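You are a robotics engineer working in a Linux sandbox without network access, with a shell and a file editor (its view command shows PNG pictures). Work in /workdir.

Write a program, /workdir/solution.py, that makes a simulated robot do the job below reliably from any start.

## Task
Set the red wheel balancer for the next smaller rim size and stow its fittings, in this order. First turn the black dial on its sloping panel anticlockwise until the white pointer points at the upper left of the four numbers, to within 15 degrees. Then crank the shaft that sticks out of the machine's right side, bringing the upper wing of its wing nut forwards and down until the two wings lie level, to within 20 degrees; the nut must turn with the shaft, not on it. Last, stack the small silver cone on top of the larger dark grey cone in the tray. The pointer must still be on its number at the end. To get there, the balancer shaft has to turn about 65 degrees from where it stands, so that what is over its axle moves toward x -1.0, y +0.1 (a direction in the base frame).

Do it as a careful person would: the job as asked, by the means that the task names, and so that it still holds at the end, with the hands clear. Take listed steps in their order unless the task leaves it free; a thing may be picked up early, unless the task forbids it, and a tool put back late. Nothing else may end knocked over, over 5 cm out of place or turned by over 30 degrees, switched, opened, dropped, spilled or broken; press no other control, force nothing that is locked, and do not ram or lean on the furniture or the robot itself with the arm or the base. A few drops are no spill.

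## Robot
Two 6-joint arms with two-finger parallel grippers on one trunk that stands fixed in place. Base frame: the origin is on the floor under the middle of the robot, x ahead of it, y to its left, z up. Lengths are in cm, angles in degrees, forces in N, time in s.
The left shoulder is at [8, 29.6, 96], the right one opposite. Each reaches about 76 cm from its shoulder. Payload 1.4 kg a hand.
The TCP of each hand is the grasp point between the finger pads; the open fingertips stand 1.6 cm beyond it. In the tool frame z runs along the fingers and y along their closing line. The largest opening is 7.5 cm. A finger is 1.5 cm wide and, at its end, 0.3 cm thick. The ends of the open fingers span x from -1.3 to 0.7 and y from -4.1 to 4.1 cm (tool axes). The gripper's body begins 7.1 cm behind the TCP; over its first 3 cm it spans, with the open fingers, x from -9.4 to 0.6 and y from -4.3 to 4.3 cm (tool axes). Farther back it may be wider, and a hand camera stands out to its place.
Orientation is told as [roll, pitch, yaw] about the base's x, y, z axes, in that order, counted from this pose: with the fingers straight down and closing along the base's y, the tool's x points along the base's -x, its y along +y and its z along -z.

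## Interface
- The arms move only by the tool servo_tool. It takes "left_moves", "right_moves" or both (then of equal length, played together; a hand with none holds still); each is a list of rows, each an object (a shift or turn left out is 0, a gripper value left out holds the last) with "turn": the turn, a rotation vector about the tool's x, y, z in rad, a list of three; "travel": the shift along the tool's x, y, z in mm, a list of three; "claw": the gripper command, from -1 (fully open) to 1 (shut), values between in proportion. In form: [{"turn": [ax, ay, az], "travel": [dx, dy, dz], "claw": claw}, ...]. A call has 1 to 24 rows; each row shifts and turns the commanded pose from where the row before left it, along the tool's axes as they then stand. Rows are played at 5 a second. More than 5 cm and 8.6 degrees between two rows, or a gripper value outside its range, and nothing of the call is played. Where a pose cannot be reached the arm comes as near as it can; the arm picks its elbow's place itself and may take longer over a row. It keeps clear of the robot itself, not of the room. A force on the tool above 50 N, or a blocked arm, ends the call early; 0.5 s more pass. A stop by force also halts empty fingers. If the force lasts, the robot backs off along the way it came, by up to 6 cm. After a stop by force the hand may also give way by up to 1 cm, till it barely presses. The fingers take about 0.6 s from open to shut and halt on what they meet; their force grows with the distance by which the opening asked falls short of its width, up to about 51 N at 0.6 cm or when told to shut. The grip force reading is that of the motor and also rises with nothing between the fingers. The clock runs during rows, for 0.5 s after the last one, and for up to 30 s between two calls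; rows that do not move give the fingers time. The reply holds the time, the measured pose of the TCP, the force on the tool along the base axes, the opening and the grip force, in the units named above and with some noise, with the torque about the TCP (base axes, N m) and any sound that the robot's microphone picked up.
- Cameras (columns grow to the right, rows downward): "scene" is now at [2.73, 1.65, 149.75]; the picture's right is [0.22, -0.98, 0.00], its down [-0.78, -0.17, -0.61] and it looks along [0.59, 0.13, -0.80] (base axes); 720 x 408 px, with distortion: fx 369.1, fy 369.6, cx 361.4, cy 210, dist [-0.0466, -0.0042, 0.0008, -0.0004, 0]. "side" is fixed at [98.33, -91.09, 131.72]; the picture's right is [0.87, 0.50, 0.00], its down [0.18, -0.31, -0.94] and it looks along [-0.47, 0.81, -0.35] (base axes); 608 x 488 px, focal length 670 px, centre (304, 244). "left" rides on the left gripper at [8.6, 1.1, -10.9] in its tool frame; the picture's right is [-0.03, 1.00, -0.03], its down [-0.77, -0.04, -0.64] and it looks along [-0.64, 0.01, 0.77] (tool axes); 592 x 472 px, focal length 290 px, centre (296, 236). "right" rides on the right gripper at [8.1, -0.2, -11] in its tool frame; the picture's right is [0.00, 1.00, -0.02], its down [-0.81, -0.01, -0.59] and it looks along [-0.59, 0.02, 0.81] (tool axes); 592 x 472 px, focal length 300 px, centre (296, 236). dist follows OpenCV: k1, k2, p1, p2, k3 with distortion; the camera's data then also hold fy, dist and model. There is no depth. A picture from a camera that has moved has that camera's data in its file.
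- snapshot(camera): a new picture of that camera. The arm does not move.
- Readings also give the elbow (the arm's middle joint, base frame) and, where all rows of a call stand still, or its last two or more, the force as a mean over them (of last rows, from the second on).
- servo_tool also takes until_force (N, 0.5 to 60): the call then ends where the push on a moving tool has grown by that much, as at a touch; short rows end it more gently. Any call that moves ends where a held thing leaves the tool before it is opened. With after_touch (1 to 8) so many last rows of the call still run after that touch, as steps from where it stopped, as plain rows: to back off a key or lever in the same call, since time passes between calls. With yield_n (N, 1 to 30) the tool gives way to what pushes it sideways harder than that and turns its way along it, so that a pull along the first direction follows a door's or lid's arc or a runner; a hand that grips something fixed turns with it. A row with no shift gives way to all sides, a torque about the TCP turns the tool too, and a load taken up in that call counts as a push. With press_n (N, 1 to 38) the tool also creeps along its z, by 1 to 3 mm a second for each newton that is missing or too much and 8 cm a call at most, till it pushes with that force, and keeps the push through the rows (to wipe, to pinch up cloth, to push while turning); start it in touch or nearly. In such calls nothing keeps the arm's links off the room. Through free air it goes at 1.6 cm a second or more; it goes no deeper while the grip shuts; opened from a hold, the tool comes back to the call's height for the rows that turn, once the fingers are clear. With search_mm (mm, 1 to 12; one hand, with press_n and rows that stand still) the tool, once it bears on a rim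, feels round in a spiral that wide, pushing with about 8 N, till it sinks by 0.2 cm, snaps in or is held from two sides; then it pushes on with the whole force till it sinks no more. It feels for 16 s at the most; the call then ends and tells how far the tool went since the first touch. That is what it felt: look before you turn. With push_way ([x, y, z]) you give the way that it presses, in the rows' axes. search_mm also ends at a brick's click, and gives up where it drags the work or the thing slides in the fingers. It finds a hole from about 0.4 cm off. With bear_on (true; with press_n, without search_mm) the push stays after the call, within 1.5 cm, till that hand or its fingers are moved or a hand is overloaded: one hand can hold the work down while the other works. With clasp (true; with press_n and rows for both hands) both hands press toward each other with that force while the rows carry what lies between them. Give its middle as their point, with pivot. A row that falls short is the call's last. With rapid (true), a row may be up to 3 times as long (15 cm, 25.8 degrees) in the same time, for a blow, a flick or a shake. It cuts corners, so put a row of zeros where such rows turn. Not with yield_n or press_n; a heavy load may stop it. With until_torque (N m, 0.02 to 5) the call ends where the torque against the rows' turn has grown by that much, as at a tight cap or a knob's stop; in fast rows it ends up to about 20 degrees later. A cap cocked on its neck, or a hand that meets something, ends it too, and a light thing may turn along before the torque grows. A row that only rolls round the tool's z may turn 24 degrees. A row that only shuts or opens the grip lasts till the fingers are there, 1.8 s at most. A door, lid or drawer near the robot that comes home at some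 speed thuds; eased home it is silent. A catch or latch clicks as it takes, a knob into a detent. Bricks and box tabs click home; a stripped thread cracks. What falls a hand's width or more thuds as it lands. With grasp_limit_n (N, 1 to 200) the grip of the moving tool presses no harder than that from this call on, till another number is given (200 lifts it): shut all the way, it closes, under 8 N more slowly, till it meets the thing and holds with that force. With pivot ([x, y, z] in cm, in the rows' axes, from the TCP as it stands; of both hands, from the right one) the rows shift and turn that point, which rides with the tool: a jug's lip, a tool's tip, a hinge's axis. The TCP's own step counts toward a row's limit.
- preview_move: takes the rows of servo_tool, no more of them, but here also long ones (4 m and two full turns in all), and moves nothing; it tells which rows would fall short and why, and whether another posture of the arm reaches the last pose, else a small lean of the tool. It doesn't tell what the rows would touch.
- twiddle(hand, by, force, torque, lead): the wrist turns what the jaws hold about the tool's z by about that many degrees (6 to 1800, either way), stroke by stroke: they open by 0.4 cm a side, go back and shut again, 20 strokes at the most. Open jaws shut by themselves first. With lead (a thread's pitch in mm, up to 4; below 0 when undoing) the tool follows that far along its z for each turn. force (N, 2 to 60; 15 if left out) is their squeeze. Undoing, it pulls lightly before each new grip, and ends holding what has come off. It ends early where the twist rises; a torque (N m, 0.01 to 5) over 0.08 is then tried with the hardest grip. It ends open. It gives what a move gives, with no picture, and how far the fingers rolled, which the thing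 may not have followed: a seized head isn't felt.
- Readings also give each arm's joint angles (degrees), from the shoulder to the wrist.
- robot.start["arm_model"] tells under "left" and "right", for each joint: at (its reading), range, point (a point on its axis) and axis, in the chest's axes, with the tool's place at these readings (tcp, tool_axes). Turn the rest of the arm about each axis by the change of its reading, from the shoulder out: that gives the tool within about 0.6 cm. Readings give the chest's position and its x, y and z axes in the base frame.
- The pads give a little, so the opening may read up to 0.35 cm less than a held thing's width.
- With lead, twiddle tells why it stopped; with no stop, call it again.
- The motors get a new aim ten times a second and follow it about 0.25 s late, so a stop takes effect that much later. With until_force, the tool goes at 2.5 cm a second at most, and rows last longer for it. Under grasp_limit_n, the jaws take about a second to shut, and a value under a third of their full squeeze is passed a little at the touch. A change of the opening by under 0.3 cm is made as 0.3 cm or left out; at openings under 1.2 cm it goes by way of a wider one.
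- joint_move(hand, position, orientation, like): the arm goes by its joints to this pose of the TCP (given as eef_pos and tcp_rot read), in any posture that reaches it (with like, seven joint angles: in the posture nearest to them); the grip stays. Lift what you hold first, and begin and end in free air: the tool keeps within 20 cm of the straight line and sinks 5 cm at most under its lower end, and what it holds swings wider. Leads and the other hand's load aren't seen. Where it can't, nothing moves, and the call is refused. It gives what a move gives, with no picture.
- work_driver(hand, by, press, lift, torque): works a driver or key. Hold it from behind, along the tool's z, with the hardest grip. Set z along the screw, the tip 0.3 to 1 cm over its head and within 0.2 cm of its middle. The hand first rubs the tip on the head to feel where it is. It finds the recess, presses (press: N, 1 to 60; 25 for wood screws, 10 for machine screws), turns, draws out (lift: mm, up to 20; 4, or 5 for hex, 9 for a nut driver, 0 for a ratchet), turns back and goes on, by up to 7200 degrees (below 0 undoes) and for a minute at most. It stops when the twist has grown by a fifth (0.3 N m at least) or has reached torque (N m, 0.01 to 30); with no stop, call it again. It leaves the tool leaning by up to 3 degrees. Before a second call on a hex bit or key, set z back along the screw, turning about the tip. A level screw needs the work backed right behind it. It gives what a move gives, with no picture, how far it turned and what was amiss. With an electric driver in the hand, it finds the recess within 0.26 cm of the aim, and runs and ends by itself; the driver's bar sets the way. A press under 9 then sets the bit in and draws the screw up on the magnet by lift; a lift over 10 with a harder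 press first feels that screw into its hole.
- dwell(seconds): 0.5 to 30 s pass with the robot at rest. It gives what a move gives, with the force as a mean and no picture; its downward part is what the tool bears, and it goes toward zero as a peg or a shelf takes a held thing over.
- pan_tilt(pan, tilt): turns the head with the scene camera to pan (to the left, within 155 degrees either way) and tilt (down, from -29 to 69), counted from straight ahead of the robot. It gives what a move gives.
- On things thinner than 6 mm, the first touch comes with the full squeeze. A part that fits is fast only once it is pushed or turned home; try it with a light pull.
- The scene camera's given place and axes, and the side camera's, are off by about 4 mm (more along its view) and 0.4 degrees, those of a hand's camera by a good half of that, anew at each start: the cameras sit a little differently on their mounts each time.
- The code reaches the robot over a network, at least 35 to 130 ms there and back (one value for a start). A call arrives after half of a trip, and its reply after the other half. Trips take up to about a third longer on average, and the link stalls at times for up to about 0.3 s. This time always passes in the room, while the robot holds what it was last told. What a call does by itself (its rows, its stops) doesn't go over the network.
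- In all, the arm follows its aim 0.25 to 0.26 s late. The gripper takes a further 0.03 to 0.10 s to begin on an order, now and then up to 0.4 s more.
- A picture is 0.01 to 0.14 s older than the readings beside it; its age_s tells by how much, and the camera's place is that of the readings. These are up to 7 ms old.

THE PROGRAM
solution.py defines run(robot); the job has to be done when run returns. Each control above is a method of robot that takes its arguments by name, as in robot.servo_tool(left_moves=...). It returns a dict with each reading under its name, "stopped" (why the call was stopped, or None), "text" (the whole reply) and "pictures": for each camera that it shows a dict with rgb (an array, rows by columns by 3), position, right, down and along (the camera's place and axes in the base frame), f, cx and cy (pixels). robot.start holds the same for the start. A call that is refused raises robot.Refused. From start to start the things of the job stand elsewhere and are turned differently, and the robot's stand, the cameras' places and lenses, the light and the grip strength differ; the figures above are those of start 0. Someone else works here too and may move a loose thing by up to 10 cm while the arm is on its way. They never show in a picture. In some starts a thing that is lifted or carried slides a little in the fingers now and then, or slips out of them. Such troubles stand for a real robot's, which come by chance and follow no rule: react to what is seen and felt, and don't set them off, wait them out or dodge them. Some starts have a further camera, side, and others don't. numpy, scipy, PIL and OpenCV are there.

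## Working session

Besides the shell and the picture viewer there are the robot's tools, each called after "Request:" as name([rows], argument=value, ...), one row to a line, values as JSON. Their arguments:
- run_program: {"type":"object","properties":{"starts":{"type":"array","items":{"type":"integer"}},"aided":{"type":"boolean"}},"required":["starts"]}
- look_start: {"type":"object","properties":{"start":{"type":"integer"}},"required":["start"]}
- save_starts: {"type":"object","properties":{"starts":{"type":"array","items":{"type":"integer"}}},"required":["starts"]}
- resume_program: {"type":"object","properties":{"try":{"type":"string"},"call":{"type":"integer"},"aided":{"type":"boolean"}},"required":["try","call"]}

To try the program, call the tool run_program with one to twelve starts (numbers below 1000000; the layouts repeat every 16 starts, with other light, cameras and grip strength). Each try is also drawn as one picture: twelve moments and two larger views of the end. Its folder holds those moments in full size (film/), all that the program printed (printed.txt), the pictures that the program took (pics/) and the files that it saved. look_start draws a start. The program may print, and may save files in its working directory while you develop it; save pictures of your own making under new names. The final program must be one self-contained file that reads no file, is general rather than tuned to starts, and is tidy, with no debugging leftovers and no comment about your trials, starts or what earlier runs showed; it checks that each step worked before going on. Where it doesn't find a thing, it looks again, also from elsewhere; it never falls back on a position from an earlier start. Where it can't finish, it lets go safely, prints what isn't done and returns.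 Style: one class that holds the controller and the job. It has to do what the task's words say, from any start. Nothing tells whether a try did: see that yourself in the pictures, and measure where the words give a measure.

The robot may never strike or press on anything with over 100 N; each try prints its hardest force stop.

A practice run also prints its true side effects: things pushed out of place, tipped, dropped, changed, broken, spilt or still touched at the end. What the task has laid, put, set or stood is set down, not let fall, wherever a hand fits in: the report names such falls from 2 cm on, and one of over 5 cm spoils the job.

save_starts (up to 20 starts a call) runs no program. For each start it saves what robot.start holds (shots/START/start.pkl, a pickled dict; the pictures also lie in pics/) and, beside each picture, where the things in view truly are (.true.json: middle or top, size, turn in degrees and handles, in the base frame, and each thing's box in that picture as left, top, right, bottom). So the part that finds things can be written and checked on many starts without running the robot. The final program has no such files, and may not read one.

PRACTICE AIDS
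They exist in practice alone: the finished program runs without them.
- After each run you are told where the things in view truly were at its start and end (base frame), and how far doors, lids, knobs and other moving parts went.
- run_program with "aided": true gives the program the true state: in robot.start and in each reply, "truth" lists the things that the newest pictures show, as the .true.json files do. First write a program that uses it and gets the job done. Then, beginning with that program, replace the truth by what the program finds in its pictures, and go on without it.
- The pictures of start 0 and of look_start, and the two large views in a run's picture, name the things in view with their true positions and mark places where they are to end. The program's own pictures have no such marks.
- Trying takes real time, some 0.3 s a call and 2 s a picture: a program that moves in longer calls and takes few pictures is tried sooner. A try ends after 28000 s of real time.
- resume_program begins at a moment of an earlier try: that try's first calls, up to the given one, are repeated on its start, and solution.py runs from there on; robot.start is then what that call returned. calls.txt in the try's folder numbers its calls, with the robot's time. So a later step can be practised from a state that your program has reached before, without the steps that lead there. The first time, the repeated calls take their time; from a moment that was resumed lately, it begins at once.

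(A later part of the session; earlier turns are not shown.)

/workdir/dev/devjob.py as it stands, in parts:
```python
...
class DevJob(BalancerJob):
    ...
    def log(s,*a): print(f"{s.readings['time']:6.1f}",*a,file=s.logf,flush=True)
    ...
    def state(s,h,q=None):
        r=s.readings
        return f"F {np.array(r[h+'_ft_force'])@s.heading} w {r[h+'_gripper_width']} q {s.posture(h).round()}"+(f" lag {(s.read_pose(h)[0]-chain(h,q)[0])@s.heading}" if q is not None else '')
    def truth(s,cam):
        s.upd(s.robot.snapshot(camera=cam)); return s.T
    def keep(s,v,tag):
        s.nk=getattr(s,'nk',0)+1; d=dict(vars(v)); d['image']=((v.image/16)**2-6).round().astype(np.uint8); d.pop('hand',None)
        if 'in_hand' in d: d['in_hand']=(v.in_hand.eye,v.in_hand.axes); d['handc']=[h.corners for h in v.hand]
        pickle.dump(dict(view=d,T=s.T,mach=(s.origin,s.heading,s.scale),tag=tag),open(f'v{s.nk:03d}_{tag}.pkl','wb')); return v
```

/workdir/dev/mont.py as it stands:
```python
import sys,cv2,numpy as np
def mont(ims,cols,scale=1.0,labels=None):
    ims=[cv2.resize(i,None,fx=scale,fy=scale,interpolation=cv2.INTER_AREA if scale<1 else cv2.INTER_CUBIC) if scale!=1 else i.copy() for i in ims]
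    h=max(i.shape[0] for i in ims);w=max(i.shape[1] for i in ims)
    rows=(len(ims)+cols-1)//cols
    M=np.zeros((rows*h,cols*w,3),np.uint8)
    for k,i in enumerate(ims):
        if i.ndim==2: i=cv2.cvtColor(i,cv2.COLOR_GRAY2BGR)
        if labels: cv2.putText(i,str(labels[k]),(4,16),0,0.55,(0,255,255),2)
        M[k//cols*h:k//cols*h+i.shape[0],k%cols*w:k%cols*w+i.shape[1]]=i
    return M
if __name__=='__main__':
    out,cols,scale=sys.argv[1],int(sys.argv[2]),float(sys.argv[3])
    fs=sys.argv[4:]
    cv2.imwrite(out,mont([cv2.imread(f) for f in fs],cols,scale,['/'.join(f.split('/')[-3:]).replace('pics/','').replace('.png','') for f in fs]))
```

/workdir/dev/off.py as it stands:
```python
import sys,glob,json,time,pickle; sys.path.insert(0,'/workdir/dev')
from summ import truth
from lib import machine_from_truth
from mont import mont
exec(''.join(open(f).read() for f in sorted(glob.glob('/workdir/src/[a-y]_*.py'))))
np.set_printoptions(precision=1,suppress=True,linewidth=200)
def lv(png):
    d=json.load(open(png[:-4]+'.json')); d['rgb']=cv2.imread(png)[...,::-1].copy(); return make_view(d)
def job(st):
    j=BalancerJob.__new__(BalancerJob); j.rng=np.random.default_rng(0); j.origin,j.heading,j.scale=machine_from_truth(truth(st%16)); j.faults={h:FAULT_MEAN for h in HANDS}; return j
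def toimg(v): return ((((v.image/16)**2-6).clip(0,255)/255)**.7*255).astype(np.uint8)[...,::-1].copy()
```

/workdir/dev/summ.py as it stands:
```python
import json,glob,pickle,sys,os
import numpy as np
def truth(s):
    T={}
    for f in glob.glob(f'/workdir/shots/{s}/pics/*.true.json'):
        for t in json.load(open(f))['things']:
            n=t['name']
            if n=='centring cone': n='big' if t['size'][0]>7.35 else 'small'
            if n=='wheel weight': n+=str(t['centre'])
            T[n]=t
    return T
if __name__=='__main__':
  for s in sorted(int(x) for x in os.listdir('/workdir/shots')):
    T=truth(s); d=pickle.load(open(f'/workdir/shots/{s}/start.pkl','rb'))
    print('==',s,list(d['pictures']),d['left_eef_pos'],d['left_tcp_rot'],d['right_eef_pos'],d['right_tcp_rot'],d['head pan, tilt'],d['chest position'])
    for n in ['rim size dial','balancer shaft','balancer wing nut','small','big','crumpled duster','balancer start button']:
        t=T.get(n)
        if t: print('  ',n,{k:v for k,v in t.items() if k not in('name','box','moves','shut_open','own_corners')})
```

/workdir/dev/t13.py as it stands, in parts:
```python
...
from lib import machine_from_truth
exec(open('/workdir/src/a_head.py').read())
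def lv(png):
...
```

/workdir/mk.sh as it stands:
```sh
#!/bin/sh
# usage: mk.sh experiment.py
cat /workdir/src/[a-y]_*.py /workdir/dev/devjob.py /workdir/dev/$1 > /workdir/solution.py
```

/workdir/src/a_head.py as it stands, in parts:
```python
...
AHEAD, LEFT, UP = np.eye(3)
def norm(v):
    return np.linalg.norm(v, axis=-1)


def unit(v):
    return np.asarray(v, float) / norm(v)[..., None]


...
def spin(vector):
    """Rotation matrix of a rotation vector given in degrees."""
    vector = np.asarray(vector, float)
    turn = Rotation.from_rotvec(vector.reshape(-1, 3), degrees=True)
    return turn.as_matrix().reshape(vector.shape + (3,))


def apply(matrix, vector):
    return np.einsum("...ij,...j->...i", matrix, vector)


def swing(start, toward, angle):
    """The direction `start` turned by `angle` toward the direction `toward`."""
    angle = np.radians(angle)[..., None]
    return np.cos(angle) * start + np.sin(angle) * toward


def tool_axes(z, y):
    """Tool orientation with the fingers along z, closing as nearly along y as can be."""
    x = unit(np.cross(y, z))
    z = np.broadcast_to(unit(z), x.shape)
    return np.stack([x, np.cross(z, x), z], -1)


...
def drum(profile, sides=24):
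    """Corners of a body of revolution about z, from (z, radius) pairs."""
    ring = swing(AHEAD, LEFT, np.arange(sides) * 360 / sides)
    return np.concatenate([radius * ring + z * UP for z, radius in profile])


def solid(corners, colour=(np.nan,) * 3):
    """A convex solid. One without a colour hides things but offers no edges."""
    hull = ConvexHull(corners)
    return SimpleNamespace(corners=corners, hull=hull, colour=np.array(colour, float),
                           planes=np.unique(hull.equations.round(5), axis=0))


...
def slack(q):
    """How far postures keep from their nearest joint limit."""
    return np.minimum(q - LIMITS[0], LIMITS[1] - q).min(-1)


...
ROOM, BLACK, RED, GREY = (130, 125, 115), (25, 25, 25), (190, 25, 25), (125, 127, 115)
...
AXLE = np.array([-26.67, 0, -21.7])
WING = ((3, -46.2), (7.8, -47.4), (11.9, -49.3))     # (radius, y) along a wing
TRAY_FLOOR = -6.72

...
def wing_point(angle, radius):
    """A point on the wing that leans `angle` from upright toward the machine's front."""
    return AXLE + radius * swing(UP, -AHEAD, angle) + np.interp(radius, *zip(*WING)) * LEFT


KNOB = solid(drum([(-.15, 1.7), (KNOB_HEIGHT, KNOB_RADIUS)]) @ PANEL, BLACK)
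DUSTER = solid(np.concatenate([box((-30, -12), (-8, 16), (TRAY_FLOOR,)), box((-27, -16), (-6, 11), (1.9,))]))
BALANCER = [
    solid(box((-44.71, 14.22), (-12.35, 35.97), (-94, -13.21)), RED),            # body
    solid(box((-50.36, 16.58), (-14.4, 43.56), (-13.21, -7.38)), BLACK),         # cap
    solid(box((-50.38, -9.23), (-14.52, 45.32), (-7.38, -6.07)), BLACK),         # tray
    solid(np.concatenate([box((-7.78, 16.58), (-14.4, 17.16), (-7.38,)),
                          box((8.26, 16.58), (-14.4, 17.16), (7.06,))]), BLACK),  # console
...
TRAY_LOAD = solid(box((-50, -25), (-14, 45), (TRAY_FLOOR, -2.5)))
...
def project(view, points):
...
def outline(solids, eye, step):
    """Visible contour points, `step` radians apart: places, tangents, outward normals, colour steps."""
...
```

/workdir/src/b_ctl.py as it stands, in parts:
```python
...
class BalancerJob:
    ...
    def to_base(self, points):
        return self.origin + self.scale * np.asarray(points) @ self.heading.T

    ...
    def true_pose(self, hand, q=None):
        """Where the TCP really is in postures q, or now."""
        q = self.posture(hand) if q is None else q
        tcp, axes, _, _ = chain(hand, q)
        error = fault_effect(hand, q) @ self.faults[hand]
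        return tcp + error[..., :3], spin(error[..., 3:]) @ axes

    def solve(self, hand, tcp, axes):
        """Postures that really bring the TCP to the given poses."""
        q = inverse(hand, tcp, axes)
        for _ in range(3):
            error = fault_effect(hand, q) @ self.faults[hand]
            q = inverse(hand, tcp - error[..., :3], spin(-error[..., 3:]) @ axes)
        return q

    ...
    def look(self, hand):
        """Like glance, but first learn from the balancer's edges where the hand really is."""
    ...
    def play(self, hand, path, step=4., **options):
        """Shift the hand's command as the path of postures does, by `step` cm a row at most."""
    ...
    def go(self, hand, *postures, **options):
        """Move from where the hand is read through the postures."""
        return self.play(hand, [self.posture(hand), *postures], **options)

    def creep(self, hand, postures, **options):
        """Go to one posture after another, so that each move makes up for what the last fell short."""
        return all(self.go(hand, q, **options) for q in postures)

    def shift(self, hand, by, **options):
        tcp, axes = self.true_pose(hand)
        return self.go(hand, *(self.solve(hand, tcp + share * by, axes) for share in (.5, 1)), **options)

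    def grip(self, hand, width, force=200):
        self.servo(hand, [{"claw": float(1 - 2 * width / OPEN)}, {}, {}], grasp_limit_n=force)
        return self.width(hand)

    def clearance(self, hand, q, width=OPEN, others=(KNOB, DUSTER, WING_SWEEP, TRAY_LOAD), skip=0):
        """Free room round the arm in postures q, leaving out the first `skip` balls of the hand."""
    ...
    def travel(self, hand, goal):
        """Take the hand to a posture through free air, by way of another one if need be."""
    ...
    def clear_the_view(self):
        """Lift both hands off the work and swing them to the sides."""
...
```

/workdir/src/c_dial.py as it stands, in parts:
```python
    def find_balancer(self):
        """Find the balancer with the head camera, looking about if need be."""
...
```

```bash
cd /workdir && python - <<'E'
import re
s=open('src/a_head.py').read()
s=s.replace('''    return AXLE + radius * swing(UP, -AHEAD, angle) + np.interp(radius, *zip(*WING)) * LEFT

''','''    radius = np.asarray(radius, float)[..., None]
    return AXLE + radius * swing(UP, -AHEAD, angle) + np.interp(radius, *zip(*WING)) * LEFT


def wings(angle):
    """The four straight pieces of the two wings."""
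    return [solid(np.concatenate([wing_point(a, radius) + drum([(0, .75)], 10) @ spin(a * LEFT) for radius, _ in ends]), BLACK)
            for a in (angle, angle + 180) for ends in (WING[:2], WING[1:])]

''')
open('src/a_head.py','w').write(s)
E
cat > src/d_crank.py <<'E'

    # The shaft. The right hand pinches the upper wing and leads it round the axle.

    def wing_pose(self, plan, angle, back=0):
        """TCP and tool axes (machine frame) that hold the wing at this angle, or stand `back` from there."""
        axes = spin(plan.rate * (angle - LEVEL)) @ plan.axes
        return wing_point(angle, plan.radius) - (back + .2) / self.scale * axes[..., 2], axes

    def wing_posture(self, plan, angle, back=0):
        tcp, axes = self.wing_pose(plan, angle, back)
        return self.solve("right", self.to_base(tcp), self.heading @ axes)

    def plan_crank(self, angle):
        """Where to take the wing, the tool axes when it lies level, and how they turn on the way."""
        count = 1500
        plans = SimpleNamespace(radius=self.rng.uniform(6.5, 10, count), rate=self.rng.normal(0, .2, (count, 3)) - .4 * LEFT,
                                axes=tool_axes(self.rng.normal(0, .45, (count, 3)) - UP, self.rng.normal(0, 1, (count, 3))))
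        stations = [(angle, 4), (angle, 0), ((angle + LEVEL) / 2, 0), (LEVEL, 0), (LEVEL, 4)]
        for spread in (1, 1, .7, .5, .3, .2, 0):
            q = np.array([self.wing_posture(plans, *station) for station in stations])
            room = np.min([self.clearance("right", at, 4, wings(a)[2:] + [TRAY_LOAD, DUSTER], skip=4) for at, (a, _) in zip(q, stations)], 0)
            skew = np.max([np.abs(apply(self.wing_pose(plans, a)[1].swapaxes(1, 2),
                                        unit(wing_point(a, plans.radius + 1) - wing_point(a, plans.radius - 1)))) for a, _ in stations], 0)
            merit = (2 * np.minimum(room, 2.5) + .5 * np.minimum(room, 4) + np.minimum(slack(q).min(0), 10) / 3 + plans.radius / 4
                     - 8 * skew[:, 1] ** 2 - 3 * skew[:, 2] ** 4 - .5 * norm(plans.rate + .5 * LEFT) ** 2)
            plan = SimpleNamespace(**{name: values[merit.argmax()] for name, values in vars(plans).items()})
            self.note = (merit.max(), room[merit.argmax()], *np.degrees(np.arcsin(skew[merit.argmax(), 1:])), q[:, merit.argmax()])  # DEV
            noise = self.rng.normal(0, spread, (count // 5, 7))
            plans = SimpleNamespace(radius=np.clip(plan.radius + noise[:, 0], 6.5, 10), rate=plan.rate + .15 * noise[:, 1:4],
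                                    axes=plan.axes @ spin(10 * noise[:, 4:]))
        return plan
E
sed -i 's/^TRAY_FLOOR = -6.72/LEVEL = 90                       # angle of a level wing\nTRAY_FLOOR = -6.72/' src/a_head.py
cat > dev/t16.py <<'E'
from off import *
for st in range(16):
    j=job(st); t=time.time(); p=j.plan_crank(25); n=j.note
    print(st,np.array(n[:4]),round(p.radius,1),p.rate,'z',j.wing_pose(p,25)[1][:,2],p.axes[:,2],n[4][1].round(),n[4][3].round(),round(time.time()-t,1))
E
python dev/t16.py
```

```text
0 [12.2  3.8  2.4 38.5] 10.0 [ 0.  -0.6 -0.1] z [-0.4  0.  -0.9] [ 0.3  0.1 -1. ] [  9.  64.  69.  68.   7. -19.] [ 16.  45. 136. -20.  -2.  -9.] 0.6
1 [12.   3.9  3.9 44.2] 10.0 [ 0.2 -0.8 -0. ] z [-0.2 -0.1 -1. ] [ 0.7  0.  -0.8] [ 13.  66.  56.  67.  -4. -28.] [ 15.  52. 140. -53.  -5. -25.] 0.6
2 [11.6  4.   6.5 48. ] 10.0 [ 0.5 -0.4 -0.3] z [ 0.1 -0.2 -1. ] [ 0.5  0.2 -0.8] [ 22.  56.  54.  67. -14. -35.] [ 14.  33. 126. -14.   7. -16.] 0.6
3 [ 3.3 -0.9  4.4 21.7] 9.8 [-0.  -0.3 -0.2] z [-0.6 -0.1 -0.8] [-0.3 -0.  -0.9] [ -9.  32. 124.  60.  12.  -6.] [  0.  32. 150.  15.  11.  18.] 0.6
4 [ 3.3 -1.   5.3 21.5] 9.8 [-0.1 -0.4 -0.1] z [-0.7 -0.1 -0.7] [-0.4 -0.1 -0.9] [-17.  39. 118.  65.  13. -12.] [ -6.  35. 148.  18.   8.  15.] 0.6
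5 [12.1  4.   2.1 44.8] 10.0 [ 0.1 -0.5 -0.2] z [-0.2 -0.1 -1. ] [ 0.4 -0.  -0.9] [ -9.  58.  60.  69.  -7. -47.] [-16.  38. 127. -10.   3. -37.] 0.6
6 [11.9  4.1  7.8 45.8] 10.0 [ 0.1 -0.5 -0. ] z [-0.1 -0.1 -1. ] [ 0.4  0.1 -0.9] [  4.  52.  66.  69.  -5. -27.] [  3.  31. 133.  -9.  -0. -26.] 0.6
7 [ 4.5 -0.5  6.7 17. ] 10.0 [-0.3 -0.6  0.2] z [-0.8  0.3 -0.5] [-0.3 -0.  -1. ] [-12.  46. 118.  64.  40.  -3.] [ 17.  31. 144.  16.  14.  35.] 0.6
8 [ 4.9 -0.3  3.3 26.7] 10.0 [ 0.  -0.3 -0.1] z [-0.5 -0.2 -0.9] [-0.2 -0.1 -1. ] [ -2.  23. 128.  57.  11.   6.] [ 16.  23. 153.  15.   6.  32.] 0.6
9 [11.1  2.7 12.8 27. ] 7.9 [-0.2 -0.4  0.1] z [-0.6  0.  -0.8] [-0.2 -0.2 -1. ] [  35.   39.  127.   16.   37. -102.] [ 55.  55. 110.  22.  14. -87.] 0.6
10 [11.7  4.   5.1 47.5] 10.0 [ 0.5 -0.5 -0.2] z [ 0.  -0.2 -1. ] [ 0.5  0.2 -0.8] [ 22.  77.  41.  64. -10. -31.] [ 16.  58. 118. -32.   8. -17.] 0.6
11 [11.8  3.9  4.5 47.8] 10.0 [ 0.3 -0.7 -0.2] z [ 0.1 -0.2 -1. ] [ 0.8 -0.1 -0.6] [ 13.  64.  42.  67. -15. -57.] [ 11.  46. 129. -48. -10. -44.] 0.6
12 [11.8  4.  10.5 45.5] 10.0 [ 0.1 -0.5  0.1] z [-0.1 -0.1 -1. ] [ 0.4 -0.  -0.9] [  0.  57.  58.  69.  -8. -33.] [ -2.  36. 127. -10.  -2. -39.] 0.6
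13 [11.6  3.9  4.9 48.7] 10.0 [ 0.4 -0.4 -0.4] z [ 0.1 -0.2 -1. ] [ 0.5  0.1 -0.9] [ 17.  79.  30.  67. -13. -42.] [ 11.  56. 103.  -9.   1. -19.] 0.6
14 [ 4.1 -0.3  4.2 20.1] 7.4 [ 0.5 -0.4 -0.2] z [-0.7 -0.1 -0.7] [-0.2  0.5 -0.8] [-56.  45. 110.  66. -11. -23.] [-84.  39. 132.  37.  17. -56.] 0.6
15 [12.3  4.   4.6 38.2] 10.0 [ 0.3 -0.7 -0.1] z [-0.4 -0.  -0.9] [ 0.4  0.3 -0.9] [  2.  65.  66.  69.   1. -21.] [ -5.  47. 139. -30.  16. -21.] 0.6
```

```bash
cd /workdir && cat > dev/x2.py <<'E'
def run(robot):
    j=DevJob(robot); j.clear_the_view(); j.find_balancer(); h='right'
    def tr(tag,q=None):
        T=j.truth(h); j.log(tag,T['balancer shaft']['now'],T['balancer wing nut']['now'],j.state(h,q))
    p=j.plan_crank(25); j.grip(h,5)
    j.travel(h,j.wing_posture(p,25,9)); j.keep(j.look(h),'far')
    j.go(h,j.wing_posture(p,25,5)); j.go(h,j.wing_posture(p,25,4)); j.keep(j.look(h),'near')
    j.creep(h,[j.wing_posture(p,25,b) for b in (3,2,1,0)]); tr('in',j.wing_posture(p,25)); j.keep(j.look(h),'in')
    j.grip(h,0,12); tr('grip')
    A=np.arange(25,96,7.)
    for a,b in zip(A,A[1:]):
        j.play(h,[j.wing_posture(p,a),j.wing_posture(p,b)],step=.4); tr(b,j.wing_posture(p,b))
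    j.grip(h,4); tr('open'); j.shift(h,-4*j.true_pose(h)[1][:,2]); tr('out'); j.keep(j.look(h),'out'); robot.dwell(seconds=5); tr('later')
E
./mk.sh x2.py
```

```text
(no output)
```

Request:
run_program(starts=[0,1,9], aided=true)

```text
start 0: the program ran to its end; ended at 61 s after 49 calls; force stops 0; side effects: none; picture: runs/014_start0/film.png
truly, at the start (base frame, cm): rim size dial middle [70.3, 19.2, 86.3], turned to 160.0 degrees (shut 0.0, open 240.0); balancer shaft middle [44.6, -12.2, 65.4], turned to 25.0 degrees (shut 0.0, open 360.0); centring cone middle [39.2, 27.6, 80.8], turned -93.0 degrees; centring cone middle [38.4, 12.7, 81.0], turned 82.0 degrees; wheel weight middle [30.3, 30.3, 79.6], turned 104.0 degrees; wheel weight middle [30.2, 17.1, 79.6], turned -62.0 degrees; crumpled duster middle [52.1, 24.0, 82.0], its own corners [[42.3, 33.5, 79.3], [44.5, 13.3, 79.3], [61.9, 15.4, 80.6], [58.8, 35.6, 79.3]], 53% lying open; wheel weight middle [30.6, 44.3, 79.6], turned -83.0 degrees; spanner middle [38.0, 48.2, 79.5], turned -94.0 degrees; weights bag middle [54.4, 44.9, 80.4]; wheel weight middle [30.6, 57.4, 79.6], turned -95.0 degrees; balancer wing nut middle [44.1, -21.8, 65.4], turned to -0.0 degrees (shut 0.0, open 180.0); balancer start button middle [68.6, 9.3, 84.7], slid to -0.0 (shut 0.0, open 0.6)
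truly, at the end (base frame, cm): rim size dial middle [70.3, 19.2, 86.3], turned to 160.0 degrees (shut 0.0, open 240.0); balancer shaft middle [44.6, -12.2, 65.4], turned to 89.0 degrees (shut 0.0, open 360.0); centring cone middle [39.2, 27.6, 80.8], turned -93.0 degrees; centring cone middle [38.4, 12.7, 81.0], turned 82.0 degrees; balancer wing nut middle [44.1, -21.8, 65.4], turned to 0.1 degrees (shut 0.0, open 180.0); wheel weight middle [30.6, 57.4, 79.6], turned -95.0 degrees; wheel weight middle [30.6, 44.3, 79.6], turned -83.0 degrees; spanner middle [38.0, 48.2, 79.5], turned -94.0 degrees; wheel weight middle [30.3, 30.3, 79.6], turned 104.0 degrees; wheel weight middle [30.2, 17.1, 79.6], turned -62.0 degrees
truly, parts that move: rim size dial turns from 0 (shut) to 240 (open) degrees: 160 at the start, 160 to 160 on the way, 160 at the end; balancer shaft turns from 0 (shut) to 360 (open) degrees: 25 at the start, 25 to 89 on the way, 89 at the end; balancer wing nut turns from 0 (shut) to 180 (open) degrees: -0 at the start, -0 to 0.1 on the way, 0.1 at the end; balancer start button slides from 0 (shut) to 6 (open) mm: -0 at the start, -0 to -0 on the way, -0 at the end

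start 1: the program ran to its end; ended at 61 s after 49 calls; force stops 0; side effects: none; picture: runs/014_start1/film.png
truly, at the start (base frame, cm): rim size dial middle [73.4, 23.3, 87.7], turned to 160.0 degrees (shut 0.0, open 240.0); balancer shaft middle [50.8, -11.5, 66.3], turned to 25.0 degrees (shut 0.0, open 360.0); centring cone middle [40.8, 28.4, 82.0], turned -87.0 degrees; centring cone middle [42.5, 16.7, 82.3], turned 111.0 degrees; wheel weight middle [30.8, 30.7, 80.8], turned -69.0 degrees; wheel weight middle [31.2, 16.3, 80.9], turned -51.0 degrees; balancer wing nut middle [51.3, -21.4, 66.3], turned to -0.0 degrees (shut 0.0, open 180.0); wheel weight middle [29.1, 42.4, 80.8], turned -72.0 degrees; crumpled duster middle [54.4, 26.2, 83.5], its own corners [[44.0, 35.0, 80.5], [48.1, 14.5, 80.5], [64.8, 19.4, 81.7], [59.5, 38.1, 80.5]], 48% lying open; spanner middle [38.6, 48.7, 80.7], turned -85.0 degrees; weights bag middle [54.4, 47.7, 81.7]; wheel weight middle [28.7, 56.9, 80.8], turned -86.0 degrees
truly, at the end (base frame, cm): rim size dial middle [73.4, 23.3, 87.7], turned to 160.0 degrees (shut 0.0, open 240.0); balancer shaft middle [50.8, -11.5, 66.3], turned to 83.1 degrees (shut 0.0, open 360.0); centring cone middle [40.8, 28.4, 82.0], turned -87.0 degrees; centring cone middle [42.5, 16.7, 82.3], turned 111.0 degrees; balancer wing nut middle [51.3, -21.4, 66.3], turned to 0.1 degrees (shut 0.0, open 180.0); wheel weight middle [28.7, 56.9, 80.8], turned -86.0 degrees; wheel weight middle [29.1, 42.4, 80.8], turned -72.0 degrees; spanner middle [38.6, 48.7, 80.7], turned -85.0 degrees; wheel weight middle [30.8, 30.7, 80.8], turned -69.0 degrees; wheel weight middle [31.2, 16.3, 80.9], turned -51.0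 degrees
truly, parts that move: rim size dial turns from 0 (shut) to 240 (open) degrees: 160 at the start, 160 to 160 on the way, 160 at the end; balancer shaft turns from 0 (shut) to 360 (open) degrees: 25 at the start, 25 to 83.1 on the way, 83.1 at the end; balancer wing nut turns from 0 (shut) to 180 (open) degrees: -0 at the start, -0 to 0.1 on the way, 0.1 at the end; balancer start button slides from 0 (shut) to 6 (open) mm: -0 at the start, -0 to -0 on the way, -0 at the end

start 9: the program ran to its end; ended at 65 s after 50 calls; force stops 0; side effects: none; picture: runs/014_start9/film.png
truly, at the start (base frame, cm): rim size dial middle [77.2, -0.1, 84.7], turned to 160.0 degrees (shut 0.0, open 240.0); balancer shaft middle [37.4, -2.7, 64.2], turned to 25.0 degrees (shut 0.0, open 360.0); centring cone middle [62.4, 27.9, 79.3], turned -140.0 degrees; centring cone middle [55.4, 20.4, 79.5], turned 143.0 degrees; wheel weight middle [47.3, 26.8, 78.1], turned -109.0 degrees; balancer wing nut middle [30.1, -8.7, 64.2], turned to 0.0 degrees (shut 0.0, open 180.0); wheel weight middle [57.0, 36.2, 78.1], turned -120.0 degrees; crumpled duster middle [68.5, 16.2, 80.4], its own corners [[68.4, 30.0, 77.9], [55.6, 14.8, 77.9], [68.6, 3.4, 79.0], [81.3, 19.0, 77.8]], 52% lying open
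truly, at the end (base frame, cm): rim size dial middle [77.2, -0.1, 84.7], turned to 160.0 degrees (shut 0.0, open 240.0); balancer shaft middle [37.4, -2.7, 64.2], turned to 102.0 degrees (shut 0.0, open 360.0); centring cone middle [62.4, 27.9, 79.3], turned -140.0 degrees; centring cone middle [55.4, 20.4, 79.5], turned 143.0 degrees; balancer wing nut middle [30.1, -8.7, 64.2], turned to 0.1 degrees (shut 0.0, open 180.0); wheel weight middle [47.3, 26.8, 78.1], turned -109.0 degrees
truly, parts that move: rim size dial turns from 0 (shut) to 240 (open) degrees: 160 at the start, 160 to 160 on the way, 160 at the end; balancer shaft turns from 0 (shut) to 360 (open) degrees: 25 at the start, 25 to 102 on the way, 102 at the end; balancer wing nut turns from 0 (shut) to 180 (open) degrees: 0 at the start, 0 to 0.1 on the way, 0.1 at the end; balancer hood turns from 58 (shut) to 0 (open) degrees: -0 at the start, -0 to -0 on the way, -0 at the end; balancer start button slides from 0 (shut) to 6 (open) mm: -0 at the start, -0 to -0 on the way, -0 at the end; balancer calibrate button slides from 0 (shut) to 6 (open) mm: -0 at the start, -0 to -0 on the way, -0 at the end
```

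```bash
cd /workdir && for d in runs/014_*; do echo $d; cat $d/log.txt; done
```

```text
runs/014_start0
  25.4   >> right hand out of reach, approached as far as the arm can: row 15 (row 15: joint 4 at its end (1 is at the shoulder); short by 1.9 cm and 3.0 degrees)
  25.4 look right True (229, 0.94) err [-0.4 -0.   1.1 -2.4  5.4 -2.5] moved [-0.1  0.   1.7]
  28.2 look right True (183, 0.9) err [ 0.2 -0.4  1.2 -2.8  5.4 -2.5] moved [ 0.5 -0.2 -0. ]
  32.6 in 25.0 -0.0 F [ 2.3 -0.6  1.4] w 4.99 q [  8.  60.  78.  59.  13. -23.] lag [ 0.1 -0.1  0.1]
  32.6 look right True (147, 0.82) err [ 0.5 -0.5  1.3 -2.7  5.1 -2.7] moved [ 0.2 -0.   0.1]
  36.4 grip 25.0 -0.0 F [-2.9 -0.8  2. ] w 1.88 q [  8.  61.  78.  58.  13. -22.]
  37.9 32.0 29.4 0.0 F [2.7 1.3 0.7] w 1.86 q [  8.  55.  88.  49.  12. -21.] lag [ 0.3  0.  -0.1]
  39.4 39.0 34.8 0.0 F [4.8 1.2 2.4] w 1.86 q [  9.  50.  97.  39.  11. -20.] lag [0.6 0.  0.1]
  40.9 46.0 40.2 0.0 F [4.8 0.3 3.1] w 1.86 q [ 10.  46. 106.  30.  10. -19.] lag [0.9 0.1 0.3]
  42.4 53.0 48.3 0.0 F [2.1 1.1 4.3] w 1.88 q [ 11.  43. 114.  21.   8. -18.] lag [0.8 0.1 0.2]
  43.9 60.0 55.9 0.0 F [2.2 1.8 4.8] w 1.88 q [ 12.  40. 121.  11.   7. -16.] lag [0.8 0.1 0.2]
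  45.9 67.0 64.0 0.0 F [1.6 1.6 1.8] w 1.89 q [ 13.  39. 128.   1.   5. -15.] lag [0.8 0.2 0.1]
  47.4 74.0 71.2 0.0 F [1.8 1.3 0.7] w 1.93 q [ 14.  40. 133.  -9.   4. -15.] lag [0.8 0.2 0. ]
  49.1 81.0 76.7 0.1 F [1.3 0.7 2.3] w 1.92 q [ 15.  40. 139. -20.   2. -14.] lag [0.9 0.3 0.2]
  50.6 88.0 82.1 0.1 F [-0.2  0.3  4.4] w 1.92 q [ 16.  42. 143. -31.  -0. -13.] lag [0.9 0.3 0.4]
  52.1 95.0 88.9 0.1 F [1.  1.2 1.7] w 1.93 q [ 17.  46. 146. -42.  -2. -13.] lag [0.9 0.3 0.3]
  53.6 open 89.0 0.1 F [ 1.2 -0.2  2.2] w 4.04 q [ 18.  46. 146. -42.  -2. -13.]
  54.9 out 89.0 0.1 F [ 1.8 -0.7 -2.5] w 4.04 q [ 18.  36. 152. -36.  -2. -13.]
  54.9 look right True (82, 0.68) err [ 0.5 -1.  -0.3 -2.   5.2 -2.9] moved [-0.9 -0.5  0.5]
  54.9 later 89.0 0.1 F [ 1.8 -0.7 -2.5] w 4.04 q [ 18.  36. 152. -36.  -2. -13.]
runs/014_start1
  23.5   >> right hand out of reach, approached as far as the arm can: row 15 (row 15: joint 4 at its end (1 is at the shoulder); short by 2.8 cm and 5.0 degrees)
  23.5 look right True (190, 0.89) err [-0.8  0.5  0.9  0.4 -2.5  0.7] moved [-0.6  0.4  1.6]
  26.6 look right True (176, 0.86) err [-0.4  0.3  0.5  1.3 -2.1  0.1] moved [ 0.1 -0.3 -0.3]
  31.0 in 25.0 -0.0 F [ 3.2 -0.2 -0.4] w 4.99 q [ 12.  71.  48.  74.  -3. -26.] lag [ 0.2 -0.   0.3]
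  31.0 look right True (159, 0.88) err [-0.3  0.3  0.6  1.3 -2.1  0.2] moved [-0.   0.   0.1]
  34.8 grip 25.1 0.0 F [ 4.4  0.4 -0.3] w 1.76 q [ 13.  71.  50.  73.  -4. -26.]
  36.5 32.0 31.0 0.0 F [6.  1.  0.2] w 1.76 q [ 13.  63.  66.  59.  -3. -26.] lag [ 0.1 -0.2 -0.2]
  38.2 39.0 35.8 0.0 F [ 4.6  0.2 -0.2] w 1.76 q [ 13.  56.  80.  47.  -3. -26.] lag [ 0.4 -0.1 -0. ]
  40.0 46.0 40.7 0.0 F [ 4.8  1.9 -0.5] w 1.76 q [ 12.  51.  91.  35.  -3. -25.] lag [ 0.7 -0.2  0.2]
  41.7 53.0 45.3 0.0 F [ 3.7 -0.2  0.6] w 1.76 q [ 12.  47. 100.  25.  -3. -25.] lag [ 1.  -0.3  0.4]
  43.4 60.0 50.3 0.1 F [2.8 1.8 0.2] w 1.76 q [ 12.  44. 109.  14.  -2. -25.] lag [ 1.1 -0.3  0.7]
  45.1 67.0 58.0 0.1 F [1.8 1.1 1.9] w 1.79 q [ 12.  43. 117.   2.  -2. -24.] lag [ 1.  -0.2  0.7]
  46.8 74.0 64.1 0.1 F [0.9 0.3 1.4] w 1.79 q [ 12.  42. 123.  -9.  -2. -23.] lag [ 1.  -0.2  0.8]
  48.5 81.0 68.7 0.1 F [0.1 0.5 3.8] w 1.79 q [ 12.  43. 129. -20.  -1. -23.] lag [ 1.  -0.3  1.1]
  50.2 88.0 75.9 0.1 F [-1.1 -0.3  5.8] w 1.79 q [ 12.  46. 134. -33.  -0. -22.] lag [ 0.9 -0.3  1.1]
  51.9 95.0 83.1 0.1 F [-0.8  1.   3.9] w 1.79 q [ 12.  50. 137. -45.  -0. -22.] lag [ 0.7 -0.3  1. ]
  53.4 open 83.1 0.1 F [-0.6  0.2  2.4] w 4.02 q [ 12.  50. 137. -45.   1. -22.]
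  54.7 out 83.1 0.1 F [ 0.8  1.2 -2.1] w 4.02 q [ 11.  42. 145. -44.   1. -22.]
  54.7 look right True (116, 0.73) err [-0.4  0.5  1.6 -0.7 -1.3  0.6] moved [-0.4  0.1  0.6]
  54.7 later 83.1 0.1 F [ 0.8  1.2 -2.1] w 4.02 q [ 11.  42. 145. -44.   1. -22.]
runs/014_start9
  28.8 look right False (58, 0.77) err [ 0.6 -0.8  0.3 -1.1  0.6  2.5] moved [0.3 0.2 0.3]
  31.3 look right False (39, 0.45) err [ 0.9 -1.3  1.1 -3.7 -2.5  4.2] moved [0. 0. 0.]
  35.8 in 25.0 0.0 F [-0.7 -0.7  2.7] w 5.0 q [  37.   37.  130.   12.   31. -103.] lag [0.  0.1 0. ]
  35.8 look right True (68, 0.74) err [ 0.3 -0.9 -0.1 -2.3 -1.1  1.8] moved [ 0.4 -0.9 -0.1]
  39.5 grip 25.0 0.0 F [ 1.  -1.   0.9] w 2.02 q [  37.   37.  130.   12.   32. -103.]
  41.1 32.0 31.2 0.0 F [ 1.  -4.2  4.5] w 1.95 q [  40.   37.  129.   13.   28. -101.] lag [ 1. -0.  0.]
  43.1 39.0 42.1 0.0 F [ 0.9 -2.7  3.1] w 1.8 q [ 43.  39. 127.  13.  26. -98.] lag [ 0.7  0.1 -0.1]
  44.7 46.0 48.7 0.0 F [ 0.1 -3.5  4.7] w 1.77 q [ 45.  40. 125.  15.  24. -95.] lag [0.8 0.1 0.1]
  46.2 53.0 55.7 0.0 F [ 0.6 -2.   5. ] w 1.78 q [ 48.  42. 123.  17.  21. -92.] lag [0.8 0.2 0.2]
  47.8 60.0 65.1 0.0 F [ 0.5 -2.1  4. ] w 1.77 q [ 50.  45. 120.  19.  19. -90.] lag [0.8 0.2 0. ]
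  49.3 67.0 72.4 0.0 F [ 0.6 -3.1  5.5] w 1.76 q [ 52.  47. 117.  20.  16. -88.] lag [0.8 0.2 0.1]
  50.9 74.0 80.8 0.0 F [ 1.  -1.7  3.3] w 1.74 q [ 54.  50. 114.  22.  14. -86.] lag [0.7 0.1 0. ]
  52.4 81.0 88.4 0.1 F [ 1.2 -3.   4.2] w 1.72 q [ 55.  53. 110.  25.  12. -84.] lag [0.8 0.2 0. ]
  54.1 88.0 96.4 0.1 F [ 1.2 -2.4  4.1] w 1.69 q [ 56.  56. 107.  28.  10. -83.] lag [ 0.8  0.2 -0. ]
  55.6 95.0 102.0 0.1 F [ 0.6 -0.8  5.3] w 1.68 q [ 57.  59. 103.  31.   8. -81.] lag [0.8 0.2 0.2]
  57.2 open 102.0 0.1 F [0.2 0.2 2.3] w 3.98 q [ 57.  60. 102.  31.   8. -81.]
  58.6 out 102.0 0.1 F [-0.2 -0.6 -2.6] w 3.98 q [ 57.  56. 102.  37.   8. -82.]
  58.6 look right True (86, 0.8) err [ 0.8 -1.1  0.2 -1.8  1.   2.7] moved [ 0.2 -0.2  0.1]
  58.6 later 102.0 0.1 F [-0.2 -0.6 -2.6] w 3.98 q [ 57.  56. 102.  37.   8. -82.]
```

```bash
cd /workdir && cat >> dev/off.py <<'E'
def lk(f):
    d=pickle.load(open(f,'rb')); v=SimpleNamespace(**d['view']); v.image=16*np.sqrt(v.image.astype(np.float32)+6)
    v.hand=[solid(c) for c in getattr(v,'handc',[])]; return v,d
def dots(im,px,col=(0,255,0)):
    for p in px.reshape(-1,2):
        if np.abs(p).max()<5000: cv2.circle(im,(int(round(p[0]*4)),int(round(p[1]*4))),3,col,-1,cv2.LINE_AA,2)
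    return im
E
cat > dev/t17.py <<'E'
from off import *
ims=[]
for st in (0,9):
  for f in sorted(glob.glob(f'/workdir/runs/014_start{st}/v*.pkl')):
    if 'near' in f: continue
    v,d=lk(f); im=toimg(v); a=d['T']['balancer shaft']['now']
    e=outline(BALANCER+wings(a)+v.hand,v.eye,6/300); ims.append(dots(im,project(v,e[0])))
cv2.imwrite('/workdir/view/m1.png',mont(ims,3,.9))
E
python dev/t17.py
```

```text
(no output)
```

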